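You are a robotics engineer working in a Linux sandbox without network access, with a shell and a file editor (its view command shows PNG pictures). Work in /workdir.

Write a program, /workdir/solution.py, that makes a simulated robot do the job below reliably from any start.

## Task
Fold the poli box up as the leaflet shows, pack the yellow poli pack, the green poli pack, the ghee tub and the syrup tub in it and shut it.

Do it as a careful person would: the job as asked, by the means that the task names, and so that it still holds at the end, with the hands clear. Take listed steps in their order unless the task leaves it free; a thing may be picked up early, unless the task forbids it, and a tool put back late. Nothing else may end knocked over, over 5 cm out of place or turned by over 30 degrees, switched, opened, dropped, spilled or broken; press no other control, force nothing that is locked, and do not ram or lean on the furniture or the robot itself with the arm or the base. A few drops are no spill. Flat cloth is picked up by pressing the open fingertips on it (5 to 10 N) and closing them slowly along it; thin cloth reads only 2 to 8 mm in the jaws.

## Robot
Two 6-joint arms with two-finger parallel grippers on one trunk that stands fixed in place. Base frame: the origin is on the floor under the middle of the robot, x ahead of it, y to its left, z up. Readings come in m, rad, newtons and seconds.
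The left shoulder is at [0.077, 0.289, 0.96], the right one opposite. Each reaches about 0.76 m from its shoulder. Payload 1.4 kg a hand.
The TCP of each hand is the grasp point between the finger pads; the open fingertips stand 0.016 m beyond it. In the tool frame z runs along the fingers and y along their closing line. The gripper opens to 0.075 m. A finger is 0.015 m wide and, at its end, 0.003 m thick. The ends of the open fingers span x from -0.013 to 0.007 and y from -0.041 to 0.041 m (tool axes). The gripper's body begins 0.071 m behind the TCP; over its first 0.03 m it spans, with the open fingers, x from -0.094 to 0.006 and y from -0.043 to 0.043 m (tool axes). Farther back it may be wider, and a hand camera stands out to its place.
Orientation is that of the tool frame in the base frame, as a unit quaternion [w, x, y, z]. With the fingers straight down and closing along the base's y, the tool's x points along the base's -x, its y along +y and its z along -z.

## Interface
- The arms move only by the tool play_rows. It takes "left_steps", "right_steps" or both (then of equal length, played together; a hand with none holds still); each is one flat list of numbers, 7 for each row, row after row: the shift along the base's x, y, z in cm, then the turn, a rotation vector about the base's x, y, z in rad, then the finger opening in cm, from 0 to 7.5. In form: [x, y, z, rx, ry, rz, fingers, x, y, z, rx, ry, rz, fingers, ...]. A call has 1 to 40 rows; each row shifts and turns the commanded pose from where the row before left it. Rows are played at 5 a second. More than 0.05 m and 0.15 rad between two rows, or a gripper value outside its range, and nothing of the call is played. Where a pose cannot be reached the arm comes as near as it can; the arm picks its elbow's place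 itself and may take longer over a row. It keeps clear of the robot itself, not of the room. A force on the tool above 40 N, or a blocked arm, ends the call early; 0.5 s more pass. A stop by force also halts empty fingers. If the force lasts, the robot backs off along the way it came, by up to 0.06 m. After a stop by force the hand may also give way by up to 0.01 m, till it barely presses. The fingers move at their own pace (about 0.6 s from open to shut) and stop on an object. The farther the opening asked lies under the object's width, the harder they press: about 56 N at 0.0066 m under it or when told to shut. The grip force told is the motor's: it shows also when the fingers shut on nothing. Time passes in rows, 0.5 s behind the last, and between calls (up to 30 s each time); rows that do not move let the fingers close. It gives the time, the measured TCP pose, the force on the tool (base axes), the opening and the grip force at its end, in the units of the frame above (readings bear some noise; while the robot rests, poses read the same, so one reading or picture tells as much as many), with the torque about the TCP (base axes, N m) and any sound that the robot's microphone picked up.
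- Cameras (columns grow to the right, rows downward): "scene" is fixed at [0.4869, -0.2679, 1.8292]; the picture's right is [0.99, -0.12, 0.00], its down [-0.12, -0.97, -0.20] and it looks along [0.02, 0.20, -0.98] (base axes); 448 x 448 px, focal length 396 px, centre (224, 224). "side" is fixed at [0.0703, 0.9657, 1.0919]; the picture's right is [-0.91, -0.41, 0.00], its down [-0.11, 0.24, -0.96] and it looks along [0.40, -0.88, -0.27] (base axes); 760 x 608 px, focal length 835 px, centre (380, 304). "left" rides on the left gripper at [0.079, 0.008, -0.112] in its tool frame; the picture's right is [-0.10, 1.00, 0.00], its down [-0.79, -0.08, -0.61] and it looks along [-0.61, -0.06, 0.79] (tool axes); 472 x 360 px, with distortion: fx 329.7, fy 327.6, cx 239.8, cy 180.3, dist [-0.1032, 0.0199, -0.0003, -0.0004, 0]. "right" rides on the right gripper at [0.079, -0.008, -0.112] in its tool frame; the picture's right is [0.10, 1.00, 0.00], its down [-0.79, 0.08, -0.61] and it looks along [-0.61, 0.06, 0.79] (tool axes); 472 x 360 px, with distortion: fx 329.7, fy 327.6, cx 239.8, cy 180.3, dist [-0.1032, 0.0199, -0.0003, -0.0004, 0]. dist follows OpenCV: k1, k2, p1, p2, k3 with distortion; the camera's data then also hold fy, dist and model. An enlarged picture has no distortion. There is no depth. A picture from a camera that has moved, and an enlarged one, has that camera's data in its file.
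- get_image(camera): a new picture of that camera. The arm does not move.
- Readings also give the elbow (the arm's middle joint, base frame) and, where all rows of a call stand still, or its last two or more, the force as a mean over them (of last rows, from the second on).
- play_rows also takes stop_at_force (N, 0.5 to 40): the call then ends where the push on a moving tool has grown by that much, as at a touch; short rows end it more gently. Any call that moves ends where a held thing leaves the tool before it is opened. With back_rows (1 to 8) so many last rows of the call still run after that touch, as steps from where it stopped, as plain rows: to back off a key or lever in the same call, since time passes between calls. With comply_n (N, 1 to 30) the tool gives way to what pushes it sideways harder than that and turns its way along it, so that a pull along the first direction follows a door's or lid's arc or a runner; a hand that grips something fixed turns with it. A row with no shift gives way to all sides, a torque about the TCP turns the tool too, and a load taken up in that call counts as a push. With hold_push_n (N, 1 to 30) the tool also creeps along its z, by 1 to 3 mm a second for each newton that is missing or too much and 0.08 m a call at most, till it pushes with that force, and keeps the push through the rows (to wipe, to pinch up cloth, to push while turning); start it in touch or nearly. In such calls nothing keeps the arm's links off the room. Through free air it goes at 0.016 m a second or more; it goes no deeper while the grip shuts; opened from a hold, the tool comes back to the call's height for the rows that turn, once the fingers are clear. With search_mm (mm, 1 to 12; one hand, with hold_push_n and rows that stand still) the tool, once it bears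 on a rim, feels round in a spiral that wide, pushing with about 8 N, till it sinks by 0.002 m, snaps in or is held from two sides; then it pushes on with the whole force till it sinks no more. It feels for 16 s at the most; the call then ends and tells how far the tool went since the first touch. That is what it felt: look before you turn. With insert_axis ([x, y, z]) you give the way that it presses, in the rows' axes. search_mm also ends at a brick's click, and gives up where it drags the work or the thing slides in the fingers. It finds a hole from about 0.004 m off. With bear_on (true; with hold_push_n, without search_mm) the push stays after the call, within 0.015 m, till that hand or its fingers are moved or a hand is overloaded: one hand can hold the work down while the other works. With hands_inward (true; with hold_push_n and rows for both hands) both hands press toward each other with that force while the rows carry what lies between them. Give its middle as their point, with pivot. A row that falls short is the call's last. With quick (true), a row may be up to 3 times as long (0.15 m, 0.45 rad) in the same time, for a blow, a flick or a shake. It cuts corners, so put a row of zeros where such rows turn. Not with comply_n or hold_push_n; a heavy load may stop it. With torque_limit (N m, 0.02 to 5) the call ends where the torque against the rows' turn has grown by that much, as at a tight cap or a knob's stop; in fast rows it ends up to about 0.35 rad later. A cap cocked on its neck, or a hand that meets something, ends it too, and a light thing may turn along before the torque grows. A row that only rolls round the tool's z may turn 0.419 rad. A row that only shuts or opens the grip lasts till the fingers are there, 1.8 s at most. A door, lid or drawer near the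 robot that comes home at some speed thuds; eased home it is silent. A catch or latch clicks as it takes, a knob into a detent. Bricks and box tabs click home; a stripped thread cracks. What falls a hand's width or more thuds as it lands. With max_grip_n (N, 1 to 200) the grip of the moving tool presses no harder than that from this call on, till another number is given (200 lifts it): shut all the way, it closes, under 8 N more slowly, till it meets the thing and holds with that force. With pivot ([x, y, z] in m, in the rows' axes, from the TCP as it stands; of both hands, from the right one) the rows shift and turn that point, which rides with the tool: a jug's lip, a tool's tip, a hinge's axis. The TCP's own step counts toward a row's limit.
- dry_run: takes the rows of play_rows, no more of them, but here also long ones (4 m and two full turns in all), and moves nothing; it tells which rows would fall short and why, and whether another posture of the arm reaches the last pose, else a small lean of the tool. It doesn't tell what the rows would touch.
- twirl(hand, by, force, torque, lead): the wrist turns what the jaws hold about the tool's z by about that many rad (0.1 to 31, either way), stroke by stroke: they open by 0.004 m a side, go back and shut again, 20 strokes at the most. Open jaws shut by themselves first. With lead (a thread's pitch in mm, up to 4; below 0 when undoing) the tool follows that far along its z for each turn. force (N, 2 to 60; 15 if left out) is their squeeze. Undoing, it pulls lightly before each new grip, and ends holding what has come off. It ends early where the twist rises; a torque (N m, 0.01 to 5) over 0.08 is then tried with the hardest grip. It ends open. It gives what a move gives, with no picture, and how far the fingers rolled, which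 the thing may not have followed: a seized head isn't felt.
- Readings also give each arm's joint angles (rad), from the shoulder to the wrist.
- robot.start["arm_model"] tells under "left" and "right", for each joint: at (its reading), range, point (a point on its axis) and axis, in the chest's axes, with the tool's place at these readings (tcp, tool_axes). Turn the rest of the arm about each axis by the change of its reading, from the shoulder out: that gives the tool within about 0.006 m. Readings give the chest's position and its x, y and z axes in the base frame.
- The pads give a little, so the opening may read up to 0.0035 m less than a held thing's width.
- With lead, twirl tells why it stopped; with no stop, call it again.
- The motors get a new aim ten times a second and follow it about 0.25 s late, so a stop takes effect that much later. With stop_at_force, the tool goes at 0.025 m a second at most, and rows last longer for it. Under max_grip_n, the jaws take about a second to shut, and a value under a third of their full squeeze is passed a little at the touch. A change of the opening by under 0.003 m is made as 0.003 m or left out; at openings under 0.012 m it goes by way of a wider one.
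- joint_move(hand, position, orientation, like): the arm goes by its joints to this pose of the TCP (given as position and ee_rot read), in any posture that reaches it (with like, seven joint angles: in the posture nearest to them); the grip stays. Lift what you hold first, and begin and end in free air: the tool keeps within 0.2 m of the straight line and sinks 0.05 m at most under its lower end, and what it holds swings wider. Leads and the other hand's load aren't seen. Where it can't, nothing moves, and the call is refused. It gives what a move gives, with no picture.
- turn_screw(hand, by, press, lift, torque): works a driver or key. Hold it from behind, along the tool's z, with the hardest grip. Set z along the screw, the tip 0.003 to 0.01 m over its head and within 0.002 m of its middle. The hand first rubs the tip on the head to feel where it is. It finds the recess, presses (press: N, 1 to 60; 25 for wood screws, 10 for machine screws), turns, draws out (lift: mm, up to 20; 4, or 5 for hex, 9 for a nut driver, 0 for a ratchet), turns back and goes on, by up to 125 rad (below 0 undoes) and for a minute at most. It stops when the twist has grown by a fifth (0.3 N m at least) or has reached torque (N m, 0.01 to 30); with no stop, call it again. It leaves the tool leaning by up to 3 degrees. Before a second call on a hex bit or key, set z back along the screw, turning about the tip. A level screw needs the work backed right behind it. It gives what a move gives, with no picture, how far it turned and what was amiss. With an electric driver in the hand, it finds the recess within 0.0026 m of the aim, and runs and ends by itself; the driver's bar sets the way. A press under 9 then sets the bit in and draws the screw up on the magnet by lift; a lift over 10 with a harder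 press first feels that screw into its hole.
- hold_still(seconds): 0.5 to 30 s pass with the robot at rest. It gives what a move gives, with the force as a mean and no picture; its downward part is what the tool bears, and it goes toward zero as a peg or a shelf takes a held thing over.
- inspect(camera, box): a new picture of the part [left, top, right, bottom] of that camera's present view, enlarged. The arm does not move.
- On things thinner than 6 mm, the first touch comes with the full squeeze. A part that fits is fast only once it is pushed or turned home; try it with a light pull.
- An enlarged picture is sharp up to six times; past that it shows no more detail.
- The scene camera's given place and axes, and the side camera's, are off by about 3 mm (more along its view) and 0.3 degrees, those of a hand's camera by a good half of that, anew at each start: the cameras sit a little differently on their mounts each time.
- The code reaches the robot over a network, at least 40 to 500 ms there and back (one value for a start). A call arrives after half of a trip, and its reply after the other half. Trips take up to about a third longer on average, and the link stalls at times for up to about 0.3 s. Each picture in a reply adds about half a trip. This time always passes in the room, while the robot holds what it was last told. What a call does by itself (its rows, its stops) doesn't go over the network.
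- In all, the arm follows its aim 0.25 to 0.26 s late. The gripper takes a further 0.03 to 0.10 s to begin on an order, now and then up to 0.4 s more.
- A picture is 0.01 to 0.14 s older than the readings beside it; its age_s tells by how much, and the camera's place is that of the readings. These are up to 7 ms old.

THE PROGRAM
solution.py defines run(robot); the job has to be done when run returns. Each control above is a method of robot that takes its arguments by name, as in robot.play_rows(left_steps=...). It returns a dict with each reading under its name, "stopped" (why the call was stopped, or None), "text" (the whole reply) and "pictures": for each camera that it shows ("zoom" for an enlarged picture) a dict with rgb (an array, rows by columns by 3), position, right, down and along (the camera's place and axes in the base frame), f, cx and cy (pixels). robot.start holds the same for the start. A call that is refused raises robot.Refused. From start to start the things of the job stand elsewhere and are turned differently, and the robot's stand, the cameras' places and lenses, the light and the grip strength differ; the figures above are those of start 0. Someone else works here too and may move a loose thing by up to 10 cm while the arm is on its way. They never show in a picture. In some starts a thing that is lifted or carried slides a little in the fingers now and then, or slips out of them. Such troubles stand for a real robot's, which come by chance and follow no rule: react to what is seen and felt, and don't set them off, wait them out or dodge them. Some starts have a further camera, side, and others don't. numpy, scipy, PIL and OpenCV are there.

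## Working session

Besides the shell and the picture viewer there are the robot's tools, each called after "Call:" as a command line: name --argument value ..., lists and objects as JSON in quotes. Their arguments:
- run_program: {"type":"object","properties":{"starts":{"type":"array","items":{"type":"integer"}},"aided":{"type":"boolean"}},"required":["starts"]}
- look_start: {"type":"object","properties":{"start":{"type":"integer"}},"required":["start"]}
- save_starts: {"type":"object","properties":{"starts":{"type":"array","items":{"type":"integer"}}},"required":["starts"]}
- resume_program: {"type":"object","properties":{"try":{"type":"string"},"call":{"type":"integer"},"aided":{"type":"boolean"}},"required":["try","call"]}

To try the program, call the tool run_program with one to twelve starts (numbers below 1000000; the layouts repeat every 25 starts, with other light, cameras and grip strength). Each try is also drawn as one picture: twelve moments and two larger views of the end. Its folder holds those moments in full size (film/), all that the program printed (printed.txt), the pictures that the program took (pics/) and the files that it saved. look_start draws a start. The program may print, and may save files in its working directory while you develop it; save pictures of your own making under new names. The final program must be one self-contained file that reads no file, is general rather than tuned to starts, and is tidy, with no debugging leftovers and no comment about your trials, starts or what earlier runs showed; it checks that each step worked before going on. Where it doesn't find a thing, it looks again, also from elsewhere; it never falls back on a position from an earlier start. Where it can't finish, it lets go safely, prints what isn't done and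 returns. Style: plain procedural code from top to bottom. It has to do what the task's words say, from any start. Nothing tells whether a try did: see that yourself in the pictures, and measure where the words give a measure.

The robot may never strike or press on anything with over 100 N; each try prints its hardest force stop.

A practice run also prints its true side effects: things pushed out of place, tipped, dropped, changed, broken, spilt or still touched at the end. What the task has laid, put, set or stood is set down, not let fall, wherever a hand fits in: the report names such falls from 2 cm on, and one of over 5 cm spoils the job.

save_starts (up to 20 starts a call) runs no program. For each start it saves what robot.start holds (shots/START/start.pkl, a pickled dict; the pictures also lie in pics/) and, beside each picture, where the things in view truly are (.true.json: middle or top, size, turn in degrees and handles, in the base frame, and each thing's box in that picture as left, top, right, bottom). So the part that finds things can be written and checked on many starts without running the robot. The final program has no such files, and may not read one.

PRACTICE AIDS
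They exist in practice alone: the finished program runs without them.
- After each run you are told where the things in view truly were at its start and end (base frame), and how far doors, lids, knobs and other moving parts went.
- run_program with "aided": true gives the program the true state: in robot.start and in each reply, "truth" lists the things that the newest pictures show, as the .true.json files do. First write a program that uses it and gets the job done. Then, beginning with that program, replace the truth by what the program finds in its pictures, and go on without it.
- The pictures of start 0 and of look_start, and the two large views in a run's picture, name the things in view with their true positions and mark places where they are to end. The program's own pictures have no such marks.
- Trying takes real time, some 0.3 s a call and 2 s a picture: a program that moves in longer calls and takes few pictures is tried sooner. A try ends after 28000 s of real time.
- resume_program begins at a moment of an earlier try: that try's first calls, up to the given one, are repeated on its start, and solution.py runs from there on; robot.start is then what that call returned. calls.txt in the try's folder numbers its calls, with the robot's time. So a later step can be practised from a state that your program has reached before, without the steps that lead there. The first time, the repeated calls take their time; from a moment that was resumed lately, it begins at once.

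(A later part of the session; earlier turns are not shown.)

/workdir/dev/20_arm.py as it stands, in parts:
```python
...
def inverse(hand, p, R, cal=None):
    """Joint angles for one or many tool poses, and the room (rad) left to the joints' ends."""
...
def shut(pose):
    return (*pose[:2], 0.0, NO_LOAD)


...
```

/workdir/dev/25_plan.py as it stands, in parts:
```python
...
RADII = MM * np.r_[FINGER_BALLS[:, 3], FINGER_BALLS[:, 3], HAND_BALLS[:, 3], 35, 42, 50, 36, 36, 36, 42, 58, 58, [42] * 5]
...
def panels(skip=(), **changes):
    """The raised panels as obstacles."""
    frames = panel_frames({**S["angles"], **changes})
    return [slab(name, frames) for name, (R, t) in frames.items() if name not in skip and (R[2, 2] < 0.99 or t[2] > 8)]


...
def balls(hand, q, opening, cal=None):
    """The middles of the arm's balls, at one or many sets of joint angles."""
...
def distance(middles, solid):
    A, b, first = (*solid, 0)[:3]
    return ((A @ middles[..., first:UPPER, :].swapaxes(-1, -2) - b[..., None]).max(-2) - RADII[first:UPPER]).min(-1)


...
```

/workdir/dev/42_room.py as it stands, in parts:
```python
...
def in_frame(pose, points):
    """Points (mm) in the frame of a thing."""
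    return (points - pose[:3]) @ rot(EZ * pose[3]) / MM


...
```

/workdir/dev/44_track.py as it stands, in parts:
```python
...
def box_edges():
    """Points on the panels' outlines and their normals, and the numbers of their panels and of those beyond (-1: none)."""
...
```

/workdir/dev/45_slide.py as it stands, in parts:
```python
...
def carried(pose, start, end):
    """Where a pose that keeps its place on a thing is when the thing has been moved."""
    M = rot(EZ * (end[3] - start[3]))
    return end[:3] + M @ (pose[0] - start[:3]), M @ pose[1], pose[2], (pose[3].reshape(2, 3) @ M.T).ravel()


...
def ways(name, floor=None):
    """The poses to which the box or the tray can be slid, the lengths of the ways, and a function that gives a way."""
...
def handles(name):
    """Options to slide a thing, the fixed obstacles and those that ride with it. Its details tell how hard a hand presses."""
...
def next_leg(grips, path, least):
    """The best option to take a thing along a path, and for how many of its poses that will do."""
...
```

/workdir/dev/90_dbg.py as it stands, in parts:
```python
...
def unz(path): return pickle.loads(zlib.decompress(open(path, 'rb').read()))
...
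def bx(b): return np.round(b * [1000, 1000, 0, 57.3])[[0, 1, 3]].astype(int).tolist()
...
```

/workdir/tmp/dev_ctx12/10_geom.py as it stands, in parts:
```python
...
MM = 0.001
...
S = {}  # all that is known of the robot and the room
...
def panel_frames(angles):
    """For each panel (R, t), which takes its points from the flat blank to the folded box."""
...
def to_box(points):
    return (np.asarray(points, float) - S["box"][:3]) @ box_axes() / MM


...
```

```bash
cd /workdir; cat dev/45_slide.py
```

```text
# ---------------------------------------------------------------- sliding the box and the tray

GRID = np.array([0.02, 0.02, 0, np.radians(10)])
WAY = np.array([1, 1, 0, 0.15])  # what a shift and a turn count toward the length of a way


def shape_of(name):
    if name == "box":
        return outline_points(S["angles"], step=30)
    rim = along_outline(footprint(np.zeros(4), TRAY)[:, :2] / MM, 15)[0]
    return np.c_[rim, np.full(len(rim), 40)]


def carried(pose, start, end):
    """Where a pose that keeps its place on a thing is when the thing has been moved."""
    M = rot(EZ * (end[3] - start[3]))
    return end[:3] + M @ (pose[0] - start[:3]), M @ pose[1], pose[2], (pose[3].reshape(2, 3) @ M.T).ravel()


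def carried_solids(solids, start, end):
    M = rot(EZ * (end[3] - start[3]))
    return [(A @ M.T, b + A @ (M.T @ end[:3] - start[:3]), *rest) for A, b, *rest in solids]


def shift(name, pose):
    """Take note that the box or the tray has moved, with what lies on it."""
    for k in [k for k in S["goods"] if carrier(k) == name]:
        S["goods"][k] = np.r_[to_world(in_frame(S[name], S["goods"][k][:3]), pose), S["goods"][k][3] + pose[3] - S[name][3]]
    S[name] = pose


def standing_sides():
    return [name for name in SIDES if S["angles"][name] > 70 and S["angles"]["back wall"] + S["angles"]["lid"] < 120]


def ways(name, floor=None):
    """The poses to which the box or the tray can be slid, the lengths of the ways, and a function that gives a way."""
    turns = 18 if name == "tray" or standing_sides() else 0
    index = np.mgrid[-25:26, -30:31, 0:1, -turns:turns + 1][:, :, :, 0]
    poses, points, floor = S[name] + np.moveaxis(index, 0, -1) * GRID, shape_of(name), floor_room(name) if floor is None else floor
    reach = np.min([np.linalg.norm((poses[:, :, 0, :3] - foot)[..., :2], axis=-1) for foot, _ in S["feet"].values()], 0)
    near = (S["top"][cells(poses[:, :, 0])] > 60) & (reach < max(0.62 if name == "box" else 0.7, reach[25, 30] + 0.02))
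    near[25, 30] = True
    room = np.full(poses.shape[:3], -np.inf)
    for k in range(room.shape[2]):
        room[near, k] = elbow_room(name, poses[near, k], points, floor)
    free = room > min(room[25, 30, turns] - 2, 8)
    number = np.pad(np.where(free, np.cumsum(free).reshape(free.shape) - 1, -1), 1, constant_values=-1)
    poses, room, links = poses[free], room[free], []
    for step in np.mgrid[-1:2, -1:2, -1:2].reshape(3, -1).T[:13]:
        a, b = number.ravel(), np.roll(number, step, (0, 1, 2)).ravel()
        a, b = a[(a >= 0) & (b >= 0)], b[(a >= 0) & (b >= 0)]
        links.append((np.linalg.norm((poses[a] - poses[b]) * WAY, axis=1) * (1 + 40 / np.maximum(room[[a, b]].min(0), 2) ** 1.5), a, b))
    length, a, b = (np.concatenate(column) for column in zip(*links))
    grips, banned = handles(name), np.zeros(len(poses), bool)

    def spanned():
        open_ = ~banned[a] & ~banned[b]
        return dijkstra(sparse.csr_matrix((length[open_], (a[open_], b[open_])), (len(poses),) * 2), False, number[26, 31, turns + 1], True)

    def route(pose):
        """The way to a pose, along all of which a hand can take the thing, or None."""
        for _ in range(6):
            lengths, before = spanned()
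            chain = [np.linalg.norm((poses - pose) * WAY, axis=1).argmin()]
            if np.isinf(lengths[chain[0]]):
                break
            while before[chain[-1]] >= 0:
                chain.append(before[chain[-1]])
            path, done = poses[chain[::-1]], 0
            while done < len(path) - 1 and (count := next_leg(grips, path[done:], 4)[1]) > 1:
                done += count - 1
            if done == len(path) - 1:
                return path
            near = np.linalg.norm((poses - path[done + 1]) * WAY, axis=1)
            banned[near < np.linalg.norm((poses - path[max(0, done - 1)]) * WAY, axis=1).clip(0, 0.05)] = True
        return None

    lengths = spanned()[0]
    kept = np.isfinite(lengths) & ((room > 10) | (lengths == 0))
    return poses[kept], lengths[kept], route


def along(option, start, poses, fixed, riding):
    """An option's clearance when the thing that it works on, and the obstacles that ride with it, are at each of many poses."""
    hand, gaps = option[1], np.full(len(poses), -np.inf)
    p, R, opening, load = (a[0] for a in stacked([option[2]]))
    spins = Rotation.from_rotvec((poses[:, 3:] - start[3]) * EZ).as_matrix()
    p, R = (p - start[:3]) @ spins.swapaxes(1, 2) + poses[:, None, :3], spins[:, None] @ R
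    fit = np.flatnonzero(inverse(hand, p, R)[1].min(1) > 0.03)
    for part in np.array_split(fit, len(fit) // 300 + 1) if len(fit) else []:
        loads = (load.reshape(-1, 3) @ spins[part].swapaxes(1, 2)).reshape(len(part), -1, 6)
        clear, middles = assess(hand, p[part], R[part], opening + 0 * loads[..., 0], loads, fixed)
        middles = (middles[:, ::2] - poses[part, None, None, :3]) @ spins[part, None] + start[:3]
        gaps[part] = np.min([clear] + [distance(middles, solid).min(1) / MM for solid in riding], 0)
    return gaps


def rough_merits(options, start, poses, fixed, riding, enough=20):
    """For each of many poses of a thing, the merit of the best option for one hand."""
    merits = np.full(len(poses), -np.inf)
    for option in sorted(options, key=lambda option: option[0]):
        open_ = np.flatnonzero(merits < 0.7 * enough - option[0])
        if len(open_):
            gaps = along(option, start, poses[open_], fixed, riding)
            merits[open_] = np.maximum(merits[open_], np.where(gaps > 0, np.minimum(gaps, enough) - option[0], -np.inf))
    return merits


def on_thing(thing, point, axes, opening):
    """The pose with the fingertips at a point, given in the frame of a thing."""
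    M = rot(EZ * thing[3])
    return thing[:3] + M @ (point - axes[:, 2] * TIP) * MM, M @ axes, float(opening), NO_LOAD


def handles(name):
    """Options to slide a thing, the fixed obstacles and those that ride with it. Its details tell how hard a hand presses."""
    grips = []
    if name == "tray":
        riding = [solid(pose, GOODS[k][0]) for k, pose in S["goods"].items() if carrier(k) == "tray"]
        rim = [(x * 128, y, 90) for x in (-1, 1) for y in (-70, 0, 70)] + [(x, y * 98, 0) for y in (-1, 1) for x in (-100, -45, 45, 100)]
        for x, y, yaw in rim:
            for flip in (0, 180):
                for tilt, sway in ((-42, 0), (-28, 0), (-14, 0), (0, 0), (20, 0), (0, -12), (0, 12), (-20, -12), (-20, 12)):
                    axes = turn(EZ, yaw + flip) @ turn(EX, sway) @ turn(EY, tilt) @ DOWN
                    grip = on_thing(S["tray"], np.array([x, y, 4 + abs(tilt) / 10]), axes, 28)
                    grips.append((abs(tilt) / 6 + abs(sway) / 2, loaded(grip, -EZ * 3), 0))
        fixed = panels()
    else:
        for side in standing_sides():
            for y in (-55, -20, 20, 55):
                for flip in (-1, 1):
                    grips += [(abs(lean) / 5 + abs(y) / 30, tool((PANELS[side][1][0], y, 28), turn(EX, lean) @ facing(EX, flip), 30), 0)
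                              for lean in (-35, -18, 0, 18, 35)]
        closed = S["angles"]["back wall"] + S["angles"]["lid"] > 150
        for x, y in [] if grips else [(x, y) for x in (-45, 0, 45) for y in (-40, 5, 50)]:
            for yaw in range(0, 360, 30):
                grips += [(abs(tilt) / 6 + np.hypot(x, y) / 30, tool((x, y, CARD + 1 + 45 * closed + abs(tilt) / 12),
                                                                      turn(EZ, yaw) @ turn(EY, tilt) @ DOWN, 70), 10) for tilt in (-36, -18, 0, 18)]
        fixed, riding = [tray_solid()], [] if closed else sweeping([{}], SIDES)
    options = [(cost, hand, [raised(grip, 85), grip], press) for cost, grip, press in grips for hand in HANDS]
    return sorted(options, key=lambda option: option[0]), S[name], fixed, riding


def next_leg(grips, path, least):
    """The best option to take a thing along a path, and for how many of its poses that will do."""
    options, start, fixed, riding = grips
    best = (-np.inf, None, 0)
    moved = [(*option[:2], [carried(pose, start, path[0]) for pose in option[2]], option[3]) for option in options]
    riding = carried_solids(riding, start, path[0])
    for merit, option, _ in rank(moved, fixed + riding, least):
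        if 12 * len(path) + min(merit, 15 - option[0]) > best[0]:
            gaps = along(option, path[0], path, fixed, riding)
            count = np.argmin(np.r_[gaps, 0] > least)
            best = max(best, (12 * count + gaps[:count].min(initial=15) - option[0], option, count), key=lambda entry: entry[0])
    return best[1:]


def drag(name, option, path):
    """Pinch a thing or press on it, and take it along a path."""
    _, hand, (above, grip), press = option
    travel(hand, above, 90, name)
    move(hand, grip, step=8)
    held = grip if press else shut(grip)
    poses = [carried(held, path[0], pose) for pose in path]
    if press:
        push = unit((path[-1] - path[0])[:3]) * (0.35 * press + 0.4 * len(S["packed"]))
        way = [loaded(held, -EZ * press), *[loaded(pose, push - EZ * press) for pose in poses], loaded(poses[-1], -EZ * press), poses[-1]]
    else:
        play({hand: [(*held[:3], grip[3])] * 4})
        if not 0.8 < gap(hand) < 7:
            raise Setback("the pinch missed")
        way = poses
    try:
        move(hand, *way, step=12)
    finally:
        p, R = S["aim"][hand][:2]
        shift(name, path[np.argmin([np.linalg.norm(pose[0] - p) + 0.1 * np.linalg.norm(pose[1] - R) for pose in poses])])
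    end = (*poses[-1][:2], grip[2], NO_LOAD)
    play({hand: [end] * 4})
    move(hand, raised(end, 85), step=12)


def slide(name, path):
    """Take the box or the tray along a path, with as few grips as will do."""
    if path is None:
        raise Setback("there is no way to slide the " + name)
    while len(path) > 1:
        path = np.vstack([S[name], path[1:]])
        option, count = next_leg(handles(name), path, 0)
        if count < 2:
            raise Setback("no hand can take the " + name + " farther")
        drag(name, option, path[:count])
        park(option[1])
        look_at(name)
        path = path[count - 1:]


def best_station(job, least, enough):
    """The merit of the best place for a job, if it has more than the least, and the way there."""
    start, (boxes, lengths, route) = S["box"], ways("box")
    works, obstacles, holds, hold_obstacles, *shapes = job + (None, [])[len(job) - 2:]
    kept = (np.round((boxes - start)[:, [0, 1, 3]] / GRID[[0, 1, 3]]).sum(1) % 2 == 0) | (len(boxes) < 1500)
    reach = np.array([np.linalg.norm((boxes[:, :3] - foot)[:, :2], axis=1) for foot, _ in S["feet"].values()])
    kept &= (reach.max(0) < 0.68 if holds else True) & (reach.min(0) < 0.56)
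    if shapes:
        kept[kept] = elbow_room("box", boxes[kept], swept(shapes)[::2], None, shapes) > 10
    boxes, costs, tried = boxes[kept], 18 * lengths[kept], []
    hopes = 50 + rough_merits(works, start, boxes, [tray_solid()], obstacles) - costs - 100 * np.maximum(reach.max(0)[kept] - 0.54, 0) * bool(holds)
    while len(boxes) and len(tried) < 70:
        k, best = hopes.argmax(), max([least] + [entry[0] for entry in tried])
        if hopes[k] <= best + 2 or len(tried) > 8 and best > enough:
            break
        S["box"] = boxes[k]
        moved = [(*option[:2], [carried(pose, start, boxes[k]) for pose in option[2]], None) for option in works]
        merit = plan(moved, carried_solids(obstacles, start, boxes[k]), holds, carried_solids(hold_obstacles, start, boxes[k]), *shapes)[0]
        S["box"] = start
        tried.append((merit - costs[k], k))
        off = np.linalg.norm((boxes - boxes[k]) * WAY, axis=1)
        hopes = np.where(off < 0.03, -np.inf, hopes - np.clip(hopes[k] - tried[-1][0], -10, 35) * 0.7 * np.exp(-(off / 0.09) ** 2))
    for merit, k in sorted(tried, reverse=True)[:6]:
        if merit > least and (path := route(boxes[k])) is not None:
            return merit, path
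    return -np.inf, None


def stow_tray():
    """Slide the tray out of the way, to where a hand can still take it. Tells whether it has moved."""
    trays, lengths, route = ways("tray")
    outlines = placed(shape_of("tray")[::3], trays)[..., :2]
    gains = np.minimum(np.linalg.norm(outlines - [0.42, 0.08], axis=-1).min(1), 0.3) - 0.12 * lengths
    better = np.argsort(-gains)[:600]
    better = better[gains[better] > gains[lengths.argmin()] + 0.02]
    options, start, fixed, riding = handles("tray")
    better = better[rough_merits(options, start, trays[better], fixed, riding) > 8]
    path = best_route(trays[better], gains[better], route)
    if path is not None:
        slide("tray", path)
    return path is not None


def best_route(poses, merits, route):
    """The way to the best of these poses that has one, or None."""
    return next((path for k in spread(poses, merits, 6) if (path := route(poses[k])) is not None), None)


def spread(poses, merits, count):
    """Indices of the best poses that lie well apart."""
    merits, chosen = merits.copy(), []
    while len(chosen) < count and np.isfinite(merits).any():
        chosen.append(merits.argmax())
        merits[np.linalg.norm((poses - poses[chosen[-1]]) * WAY, axis=1) < 0.035] = -np.inf
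    return np.array(chosen, int)


def ready(job, good=50):
    """Bring the box to a place where a job can be done, and give the options for the two hands."""
    for _ in range(4):
        here = job()
        merit, work, hold = plan(*here)
        if merit > good:
            break
        better, path = best_station(here, merit + 2, good)
        if max(better, merit) < good - 12 and stow_tray():
            merit, work, hold = plan(*here)
            better, path = best_station(here, merit + 2, good)
        if path is None:
            break
        slide("box", path)
        good, work = min(good, better - 8), None
    if not work:
        raise Setback("there is no room for it")
    return work, hold
```

```bash
cd /workdir; tmp/L runs/101_start116/log.txt | grep -v 'hardest press' | tail -32 | cut -c1-200; ls runs/101_start116/pics | tail -30 | tr '\n' ' '
```

```text
 slide tray [630, -247, 60] -> [690, -267, 150]
 see tray #407 q0.42 NO d[0, 0, 0]
 see tray #408 WIDE q0.60 d[15, 75, -2]
 see tray #409 q0.74 d[-2, 2, 1]
 see tray #419 q0.96 d[18, -2, -1]
setback: no hand can take the tray farther
 see tray #420 q0.96 d[0, 0, 0]
 see box #421 q0.16 NO d[0, 0, 0] err[55, 192, 8] tilt16 
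 see box #422 WIDE q0.09 NO d[0, 0, 0] err[55, 192, 8] tilt16 
 see box #425 left WIDE q0.39 NO d[0, 0, 0] err[55, 192, 8] tilt16 BW=29(41) L=9(14)
 see box #428 left WIDE q0.36 NO d[0, 0, 0] err[55, 192, 9] tilt17 BW=29(41) L=9(14)
 see box #431 right WIDE q0.49 NO d[0, 0, 0] err[55, 192, 9] tilt17 BW=29(42) L=9(14)
 see box #434 right WIDE q0.24 NO d[0, 0, 0] err[55, 192, 9] tilt17 BW=29(42) L=9(14)
Stopped, as the box is not to be seen - not done: pack the goods, shut the box
 slide box [484, -18, 64] -> [464, 102, 44]
setback: the box has been moved
 see tray #441 q0.96 d[0, 1, 0]
 see box #442 q0.18 NO d[0, 0, 0] err[56, 192, 9] tilt17 
 see box #443 WIDE q0.12 NO d[0, 0, 0] err[56, 192, 9] tilt17 
 see box #446 left WIDE q0.55 NO d[0, 0, 0] err[56, 192, 9] tilt18 BW=29(42) L=9(14)
 see box #449 left WIDE q0.44 NO d[0, 0, 0] err[56, 192, 9] tilt18 BW=29(42) L=9(14)
 see box #452 right WIDE q0.58 d[29, -58, -12] err[85, 135, -2] tilt18 RS=78(89) BW=28(43) L=9(14)
 see box #453 q0.12 NO d[0, 0, 0] err[85, 135, -2] tilt18 
 slide box [513, -76, 52] -> [473, 104, 52]
 see box #463 q0.19 NO d[0, 0, 0] err[94, 149, 1] 
 see box #464 WIDE q0.47 NO d[0, 0, 0] err[94, 149, 1] 
 see box #467 left WIDE q0.32 NO d[0, 0, 0] err[94, 149, 1] RS=78(92) RBE=82(88) BW=28(37)
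 see box #470 left WIDE q0.39 NO d[0, 0, 0] err[94, 149, 1] RS=78(92) RBE=82(88) BW=28(37)
 see box #473 right WIDE q0.19 NO d[0, 0, 0] err[94, 149, 1] RS=78(92) RBE=82(88) BW=28(37)
 see box #476 right WIDE q0.28 NO d[0, 0, 0] err[94, 149, 1] RS=78(92) RBE=82(88) BW=28(37)
Not tidied up: the box is not to be seen
END 476 real 1529 LS=90 RS=78 LFE=90 RFE=90 LBE=89 RBE=82 FW=90 WT=90 IW=90 BW=28 L=9 LLW=90 RLW=94 LF=45
493_zoom.json 493_zoom.png 499_zoom.json 499_zoom.png 500_zoom.json 500_zoom.png 501_zoom.json 501_zoom.png 503_left.json 503_left.png 506_left.json 506_left.png 509_right.json 509_right.png 511_zoom.json 511_zoom.png 514_zoom.json 514_zoom.png 522_zoom.json 522_zoom.png 523_zoom.json 523_zoom.png 525_left.json 525_left.png 528_left.json 528_left.png 531_right.json 531_right.png 535_right.json 535_right.png 
```

```bash
cd /workdir; grep -v 'hardest press' runs/101_start116/log.txt | sed -n '/== pack/,/#421/p' | cut -c1-220; cat tmp/pc.py; ls runs/101_start116/pics/*.png | sed 's/.*\///' | tail -32 | tr '\n' ' '; ls runs/101_start116/m_* | tail -22 | sed 's/.*\///' | tr '\n' ' '
```

```text
== pack the goods
    see YPP #385 q0.19 NO d[0, 0, 0] err[-3, 2, 0]
    see YPP #386 WIDE q0.88  d[36, 62, 0] err[-8, -5, 0]
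    see YPP #387 q1.00  d[0, 0, 0] err[-9, -5, -1]
  slide box [502, 0, 54] -> [482, -20, 64]
    see box #397 q0.92  d[1, 3, -1] err[-6, -3, 0] 
  slide tray [630, -247, 60] -> [690, -267, 150]
    see tray #407 q0.42 NO d[0, 0, 0]
    see tray #408 WIDE q0.60  d[15, 75, -2]
    see tray #409 q0.74  d[-2, 2, 1]
    see tray #419 q0.96  d[18, -2, -1]
setback: no hand can take the tray farther
    see tray #420 q0.96  d[0, 0, 0]
    see box #421 q0.16 NO d[0, 0, 0] err[55, 192, 8] tilt16 
import sys,glob; sys.path.insert(0,'/workdir/tmp'); from mont import mont
def pic(run,n):
    calls=[int(l.split()[0]) for l in open(f'/workdir/runs/{run}/calls.txt') if 'inspect' in l or 'get_image' in l]
    fs=[f for f in sorted(glob.glob(f'/workdir/runs/{run}/pics/*.png'),key=lambda f:int(f.split('/')[-1].split('_')[0])) if '/000_' not in f]
    return fs[len(fs)-len(calls)+calls.index(n)]
if __name__=='__main__':
    fs=[];run=None
    for a in sys.argv[2:]:
        if a.endswith('.png'): fs.append(a)
        elif '_' in a: run=a
        else: fs.append(pic(run,int(a)))
    mont(fs,int(sys.argv[1]))
441_zoom.png 442_zoom.png 444_zoom.png 452_zoom.png 454_zoom.png 463_zoom.png 464_zoom.png 465_zoom.png 467_zoom.png 475_zoom.png 476_zoom.png 477_zoom.png 478_zoom.png 480_left.png 484_left.png 487_right.png 490_right.png 493_zoom.png 499_zoom.png 500_zoom.png 501_zoom.png 503_left.png 506_left.png 509_right.png 511_zoom.png 514_zoom.png 522_zoom.png 523_zoom.png 525_left.png 528_left.png 531_right.png 535_right.png m_446_B.pkz m_449_B.pkz m_44_T.pkz m_452_B.pkz m_453_B.pkz m_45_GPP.pkz m_45_GT.pkz m_45_ST.pkz m_45_YPP.pkz m_463_B.pkz m_464_B.pkz m_467_B.pkz m_470_B.pkz m_473_B.pkz m_476_B.pkz m_53_B.pkz m_66_B.pkz m_74_B.pkz m_84_T.pkz m_85_T.pkz m_88_T.pkz m_89_T.pkz 
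```

```bash
cd /workdir; sed -n 386,422p runs/101_start116/calls.txt | cut -c1-110; python3 tmp/pc.py 3 101_start116 397 400 408 412 419 422
```

```text
386 1395.1 s inspect
387 1396.6 s inspect
388 1411.5 s play_rows
389 1411.7 s inspect
390 1412.8 s play_rows
391 1414.7 s play_rows
392 1416.4 s play_rows
393 1417.9 s play_rows
394 1419.7 s play_rows
395 1421.2 s play_rows
396 1426.9 s play_rows
397 1427.1 s inspect
398 1436.4 s play_rows
399 1436.6 s inspect
400 1437.7 s play_rows
401 1440.4 s play_rows
402 1442.1 s play_rows
403 1444.8 s play_rows
404 1446.5 s play_rows
405 1448.5 s play_rows
406 1455.9 s play_rows
407 1456.1 s inspect
408 1456.5 s inspect
409 1457.8 s inspect
410 1465.0 s play_rows
411 1465.2 s inspect
412 1466.2 s play_rows
413 1468.8 s play_rows
414 1470.5 s play_rows
415 1476.2 s play_rows
416 1478.0 s play_rows
417 1479.9 s play_rows
418 1486.8 s play_rows
419 1487.0 s inspect
420 1487.5 s inspect
421 1487.8 s inspect
422 1489.5 s inspectTraceback (most recent call last):
  File "/workdir/tmp/pc.py", line 11, in <module>
    else: fs.append(pic(run,int(a)))
                    ~~~^^^^^^^^^^^^
  File "/workdir/tmp/pc.py", line 5, in pic
    return fs[len(fs)-len(calls)+calls.index(n)]
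                                 ~~~~~~~~~~~^^^
ValueError: 400 is not in list
```

View /workdir/tmp/a.png

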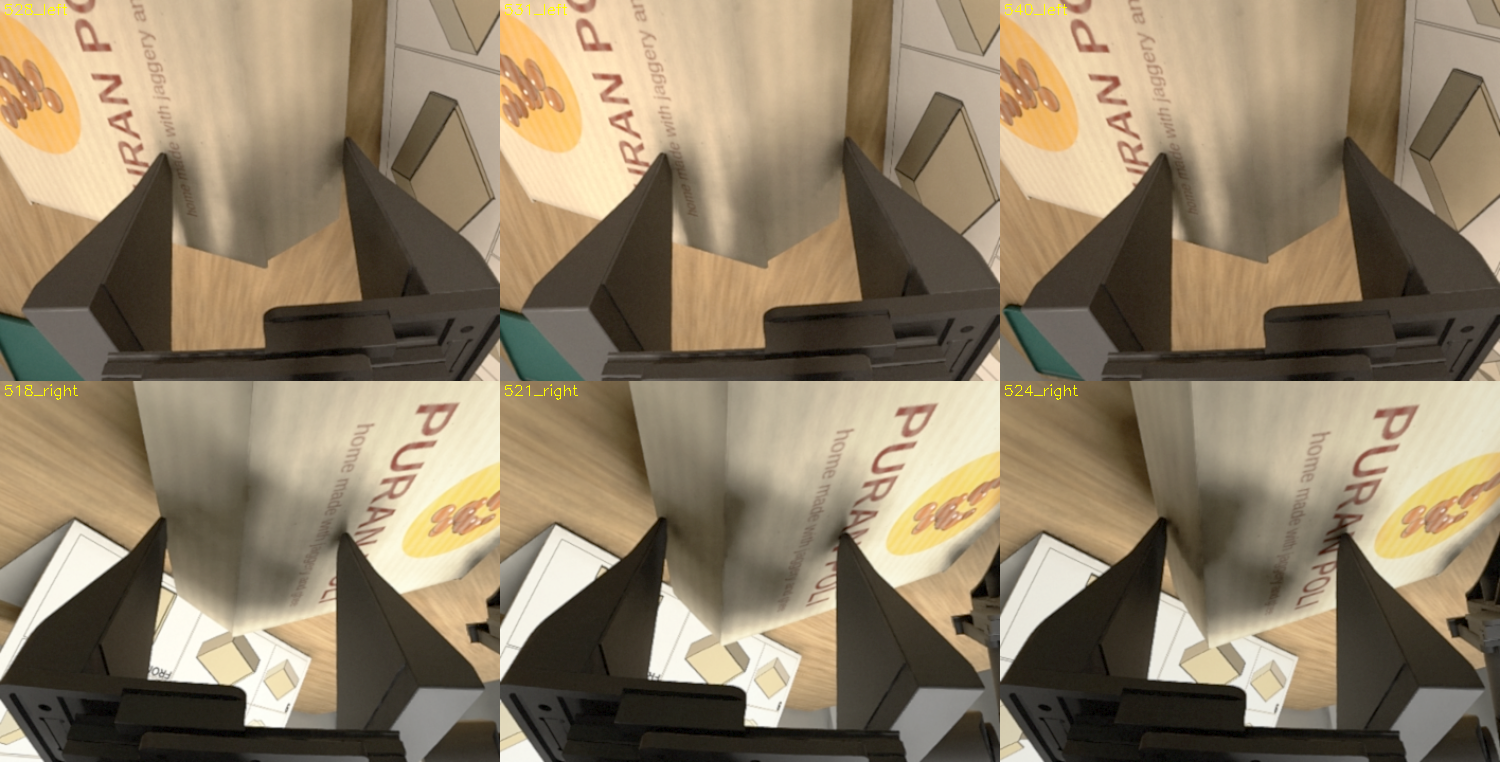

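```bash
cd /workdir; python3 tmp/pc.py 3 101_start116 386 399 408 411 419 422
```

```text
(no output)
```

View /workdir/tmp/a.png

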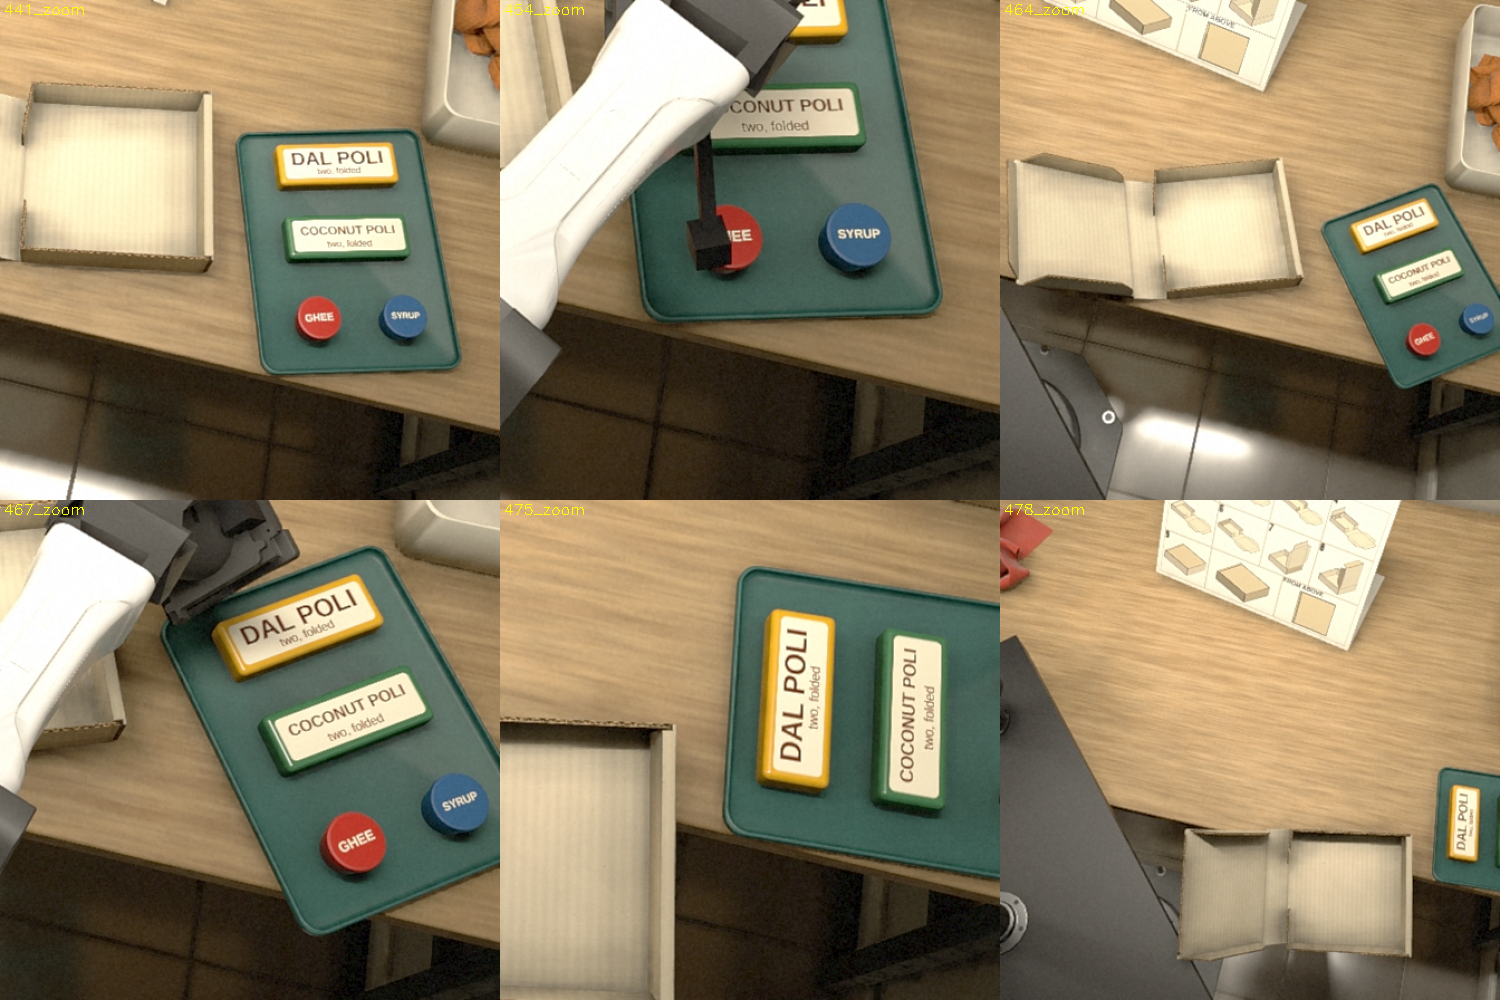

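```bash
cd /workdir; cat tmp/env.py; cat > tmp/r116.py <<'E'
exec(open('/workdir/tmp/env.py').read())
R='/workdir/runs/101_start116/'
d,n=unz(R+'state_384.pkz'); S.update(d); S['edges']=box_edges()
for c in (397,407,408,409,419):
    f=glob.glob(R+f'm_{c}_*')[0]; sm=unz(f)[0]; print(c,'box',bx(sm['box']),'tray',bx(sm['tray']))
E
sed -i '1a import glob' tmp/r116.py; OMP_NUM_THREADS=1 python3 tmp/r116.py; ls runs/101_start116/ | grep -v '^m_\|^state'; head -c 600 runs/101_start116/calls.txt
```

```text
import pickle,sys,glob,json,time,os
os.chdir('/workdir'); sys.path.insert(0,'tmp')
for f in sorted(glob.glob('dev/[1-9]?_*.py')): exec(compile(open(f).read(),f,'exec'))
class Fake:
    def __init__(s,i): s.start=pickle.load(open(f'shots/{i}/start.pkl','rb'))
def things(i): return json.load(open(glob.glob(f'shots/{i}/pics/*scene.true.json')[0]))['things']
def true_box(i):
    b=[t for t in things(i) if t['name']=='poli box'][0]; return np.array([*b['centre'][:2],.74,np.radians(b['yaw'])])
397 box [482, -20, 64] tray [630, -247, 60]
407 box [484, -18, 64] tray [670, -307, 80]
408 box [484, -18, 64] tray [670, -307, 80]
409 box [484, -18, 64] tray [685, -232, 78]
419 box [484, -18, 64] tray [690, -287, 140]
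calls.txt
film
film.png
log.txt
pics
printed.txt
solution.py
1 5.3 s play_rows
2 6.3 s joint_move
3 7.2 s joint_move
4 7.4 s get_image
5 13.6 s inspect
6 21.1 s play_rows
7 21.3 s get_image
8 28.9 s play_rows
9 29.1 s get_image
10 35.5 s play_rows
11 35.8 s get_image
12 41.3 s play_rows
13 41.5 s get_image
14 45.4 s play_rows
15 45.6 s get_image
16 52.0 s play_rows
17 52.2 s get_image
18 57.7 s play_rows
19 57.9 s get_image
20 65.7 s play_rows
21 73.4 s play_rows
22 73.6 s get_image
23 79.0 s play_rows
24 79.2 s get_image
25 86.2 s play_rows
26 86.4 s get_image
27 92.2 s play_rows
28 92.4 s get_image
29 96.2 s play_rows
30 96.4 s get_image
31 103.5 s pl
```

```bash
cd /workdir; sed -n 150,307p dev/44_track.py
```

```text
    for name, panel in PANELS.items():
        if panel[0] in names and name not in names:
            names.append(name)
    return names


def track_box(cam, expected, reach, spin):
    """Find the box near where it was, and the angles of the panels that were to change. Tells what share of its edges shows."""
    sharp, soft = edge_image(cam, 0.7), edge_image(cam, 1.3)
    before, loose = dict(S["angles"]), borne_by(expected)

    def fit(angles):
        return 1.35 * agreement(soft, cam, angles, 2.0).sum()

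    def find_pose(reach, spin, skip):
        shown, _, probes, fluted = edge_probes(S["angles"], cam, 2.5)
        kept = np.flatnonzero(~np.isin(np.array(list(PANELS))[S["edges"][2][shown]], skip))
        kept = kept[np.arange(len(kept)) % max(4, len(kept) // 40) < 4]

        def score(poses):
            return contrast(soft, cam, placed(probes[:, kept].reshape(-1, 3), poses).reshape(len(poses), 3, -1, 3), fluted[kept]).sum(1)

        if len(kept) > 20:
            S["box"] = search(score, S["box"], reach, spin, 0.35)[0]

    def choices(name):
        low, high, step = SWEEPS.get(name, (-78 * (name in EARS), 112, 3))
        return [{}] + [{name: a} for a in np.arange(low, high, step) if name in expected or abs(a - S["angles"][name]) < 14]

    def settle(states):
        S["angles"] = max(({**S["angles"], **state} for state in states), key=lambda angles: fit(angles) - sum(
            abs(a - S["angles"][name]) / (30 if name in expected else 5) for name, a in angles.items()))

    S["angles"].update(expected)
    find_pose(reach, spin, loose)
    settle({k: before[k] + (v - before[k]) * s for k, v in expected.items()} for s in np.linspace(1, 0, 25))
    if "lid" in expected:
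        settle({**a, **b} for a in choices("back wall")[::5] for b in choices("lid")[::4])
    if "lid flap" in expected:
        settle({**a, **b} for a in choices("back wall") for b in choices("lid flap") if abs(a.get("back wall", 0) - S["angles"]["back wall"]) < 14)
    raised = [name for name in PANELS if name in expected or abs(before[name]) > 10]
    for names in (raised, expected):
        for name in names:
            settle(choices(name))
    find_pose(0.008, 2, [])
    locked = dict.fromkeys([*FRONT, *EARS[:2]], 90.0) if wall_closed(S["angles"]) else {}
    S["angles"].update(locked)
    return fit_box(cam, sharp, {name: 10 if name in expected else 3 for name in raised if name not in locked})


def hue_of(name, cam):
    """How much (0 to 1) each pixel has the colour of the tray or of one of the goods."""
    r, g, b = tints(cam)
    hue = {"tray": (g - r - 0.05) / 0.3, "yellow poli pack": (np.minimum(r, g) - b - 0.45) / 0.5,
           "green poli pack": (g - np.maximum(r, b) - 0.05) / 0.35, "ghee tub": (r + b - 2 * g + 0.1 + np.minimum(r - g, 0)) / 0.7,
           "syrup tub": (b - g - np.maximum(r - g, 0) - 0.05) / 0.4}[name]
    return np.clip(hue, 0, 1), b


def locate(name, cam, pose, reach, spin):
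    """The pose of the tray or of one of the goods, and how well (0 to 1) it shows there."""
    hue, blue = hue_of(name, cam)
    half = TRAY if name == "tray" else GOODS[name][0]
    if half is TUB:
        normals = np.array([turn(EZ, a)[:2, 0] for a in range(0, 360, 12)])
        points = normals * half[0]
    else:
        corners = np.array([(1, 1), (-1, 1), (-1, -1), (1, -1)]) * (half[:2] - LABEL * (half is PACK))
        points, normals = along_outline(corners, half[0] / 7)
    beyond = (normals @ in_frame(pose, cam["position"])[:2] < 0) | (half is PACK)
    rings = np.vstack([np.c_[points + normals * off, np.where(beyond, 2 * half[2], 3)] for off in (-2.2, 2.2)])

    def gains(poses):
        world = placed(rings, poses).reshape(len(poses), 2, -1, 3)
        inner, outer = np.moveaxis(probe(hue, cam, world), 1, 0)
        if half is PACK:  # a white label in a coloured border
            return np.clip(-np.diff(probe(blue, cam, world), axis=1)[:, 0] / 1.2, -0.2, 1) * (0.15 + 0.85 * outer)
        return inner - outer

    pose = search(lambda poses: np.nan_to_num(gains(poses), nan=0.1).sum(1), pose, reach, spin * (half is not TUB), 2 * half[0] * MM)[0]
    gain = gains(pose[None])
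    return pose, np.nansum(gain) / max(np.isfinite(gain).sum(), 0.6 * len(points))


def surroundings(name, margin, expected={}):
    """Points that enclose a thing, with a margin (m)."""
    if name == "box":
        points = to_world(swept([{}, expected]))
    else:
        points = footprint(place_of(name), TRAY if name == "tray" else GOODS[name][0])
    return np.vstack([points + (x, y, 0) for x in (-margin, margin) for y in (-margin, margin)])


def place_of(name):
    return S["goods"][name] if name in GOODS else S[name]


def views(name, expected):
    """Pictures to look for a thing in, each with the reach and spin of the search: first close, then wide, then from the hands."""
    yield corrected(scene_picture(surroundings(name, 0.02, expected))), 0.028, 10
    yield corrected(scene_picture(surroundings(name, 0.13, expected))), 0.14, 90 if name in GOODS else 36
    for hand in HANDS:
        for pose in viewpoints(hand, place_of(name), (0.27, 0.4), 2, 0.3):
            travel(hand, pose, 130)
            cam = corrected(hand_picture(hand))
            park(hand)
            yield cam, 0.12, 90 if name in GOODS else 36


def measure(name, cam, reach, spin, expected={}):
    """Take note of where a picture shows a thing. Tells whether it does."""
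    start, angles = place_of(name), dict(S["angles"])
    if name == "box":
        quality = track_box(cam, expected, reach, spin) - 0.3
        pose, S["box"] = S["box"], start
    else:
        pose, quality = locate(name, cam, start, reach, spin)
        quality -= 0.25 * (name == "tray")
    if quality < 0.27:
        S["angles"] = angles
    elif name in GOODS:
        S["goods"][name] = pose
    else:
        shift(name, pose)
    return quality >= 0.27


def look_at(name, expected={}):
    """Measure anew where a thing is; of the box, also how the panels stand that were expected to change."""
    start, before = place_of(name), dict(S["angles"])
    for cam, reach, spin in views(name, expected):
        if measure(name, cam, reach, spin, expected):
            if reach > 0.1 or np.linalg.norm((place_of(name) - start) * WAY) > 0.024:
                found, S["angles"] = S["angles"], before
                if not measure(name, *next(views(name, expected)), expected):
                    S["angles"] = found
            return
    raise Trouble("the " + name + " is not to be seen")


def recover(reason):
    """After a setback, get the hands clear and see whether the tray has moved."""
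    print("setback:", reason)
    let_go()
    look_at("tray")


def make_sure(name):
    """With a hand over it, see that nobody has moved the box or the tray."""
    cam = corrected(scene_picture(surroundings(name, 0.02)))
    if name == "box":
        scores = agreement(edge_image(cam, 1.3), cam, S["angles"], 2.5)
        gone = (scores < 0).sum() > 30 + (scores > 0).sum()
    else:
        gone = locate(name, cam, S[name], 0.008, 2)[1] < 0.15 and locate(name, cam, S[name], 0.11, 20)[1] > 0.3
    S["alarms"] = (S["alarms"] + 1) * gone
    if S["alarms"] == 1:
        raise Setback("the " + name + " has been moved")
```

```bash
cd /workdir; cat > tmp/r116.py <<'E'
exec(open('/workdir/tmp/env.py').read())
R='/workdir/runs/101_start116/'
d,n=unz(R+'state_384.pkz'); S.update(d); S['edges']=box_edges()
sm=unz(R+'m_407_T.pkz')[0]; S.update(sm)
sm=unz(R+'m_397_B.pkz')[0]; box=S['box']; S.update(sm); S['box']=box
trays,lengths,route=ways('tray'); path=route(np.array([.69,-.267,.74,np.radians(150)]))
print([bx(p) for p in path])
def show(path):
    option,count=next_leg(handles('tray'),path,0)
    _,hand,(above,grip),press=option
    print(hand,count,'cost',option[0],'tip in tray',in_frame(path[0],grip[0]+grip[1][:,2]*.016).round(), 'tilt',np.degrees(np.arccos(-grip[1][2,2])))
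    names=[n for n,(R_,t) in panel_frames(S['angles']).items() if R_[2,2]<.99 or t[2]>8]
    for pose in path[:count]:
        c=carried(shut(grip),path[0],pose); q=inverse(hand,c[0],c[1])[0]; m=balls(hand,q,0.)
        g=[(distance(m,s)/MM,n) for s,n in zip(panels(),names)]
        A,b=panels()[names.index(min(g)[1])]; k=((A@m.T-b[:,None]).max(0)-RADII).argmin()
        print(bx(pose),'tip box',to_box(c[0]+c[1][:,2]*.016).round(),'gap %.0f %s'%min(g),'ball',k,to_box(m[k]).round(), np.degrees(q).round())
    return count
c=show(path)
sm=unz(R+'m_409_T.pkz')[0]; S.update(sm)
show(np.vstack([S['tray'],path[c:]]))
E
OMP_NUM_THREADS=1 python3 tmp/r116.py; grep '>>' runs/101_start116/log.txt | tail -22 | cut -c1-200
```

```text
[[630, -247, 60], [630, -267, 60], [650, -287, 70], [670, -307, 80], [690, -327, 90], [690, -327, 100], [690, -327, 110], [690, -327, 120], [690, -307, 130], [690, -287, 140], [690, -267, 150]]
right 4 cost 4.666666666666667 tip in tray [100.  98.   7.] tilt 27.999999999999996
[630, -247, 60] tip box [ -35. -142.    7.] gap 17 front wall ball 10 [ -64. -129.   77.] [ 17.  66.  56.  38.  71. -40.]
[630, -267, 60] tip box [ -53. -151.    7.] gap 25 wall top ball 22 [ -87. -118.   96.] [ 14.  65.  58.  37.  70. -42.]
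[650, -287, 70] tip box [ -79. -160.    7.] gap 25 wall top ball 22 [-119. -134.   96.] [ 11.  66.  56.  44.  66. -56.]
[670, -307, 80] tip box [-109. -173.    7.] gap 37 wall top ball 26 [-121. -152.  112.] [  7.  68.  50.  53.  63. -71.]
right 7 cost 7.0 tip in tray [128.  70.   8.] tilt 42.0
[685, -232, 78] tip box [   3. -176.    8.] gap 15 wall top ball 22 [  18. -113.   86.] [ 25.  67.  59.  19. 113.  29.]
[690, -327, 90] tip box [-102. -203.    8.] gap 20 front wall ball 22 [-100. -138.   86.] [13. 53. 90. -3. 98. 10.]
[690, -327, 100] tip box [-124. -190.    8.] gap 20 left side ball 22 [-134. -126.   86.] [ 9. 49. 99. -9. 90. -0.]
[690, -327, 110] tip box [-148. -181.    8.] gap 36 left side ball 26 [-154. -142.  109.] [  5.  46. 104. -10.  80. -11.]
[690, -327, 120] tip box [-173. -177.    8.] gap 57 wall top ball 24 [-157. -149.  130.] [  1.  44. 107.  -8.  71. -22.]
[690, -307, 130] tip box [-181. -168.    8.] gap 57 wall top ball 24 [-170. -137.  130.] [ -1.  44. 106.  -4.  64. -33.]
[690, -287, 140] tip box [-188. -163.    8.] gap 65 left side ball 9 [-170. -158.  122.] [ -3.  45. 103.   5.  58. -45.]
   >> 96 work/_/g/lift_side ['stopped in row 28 (left hand): the force on the tool passed its limit at 40 N (the readings are from after the stop); the commanded pose is now the me']
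   >> 266 work/_/g/roll_wall ['stopped in row 16 (right hand): the held thing left the tool; the commanded pose is now the measured one']
   >> 287 move/_/g/press_down ['heard: click, click']
```

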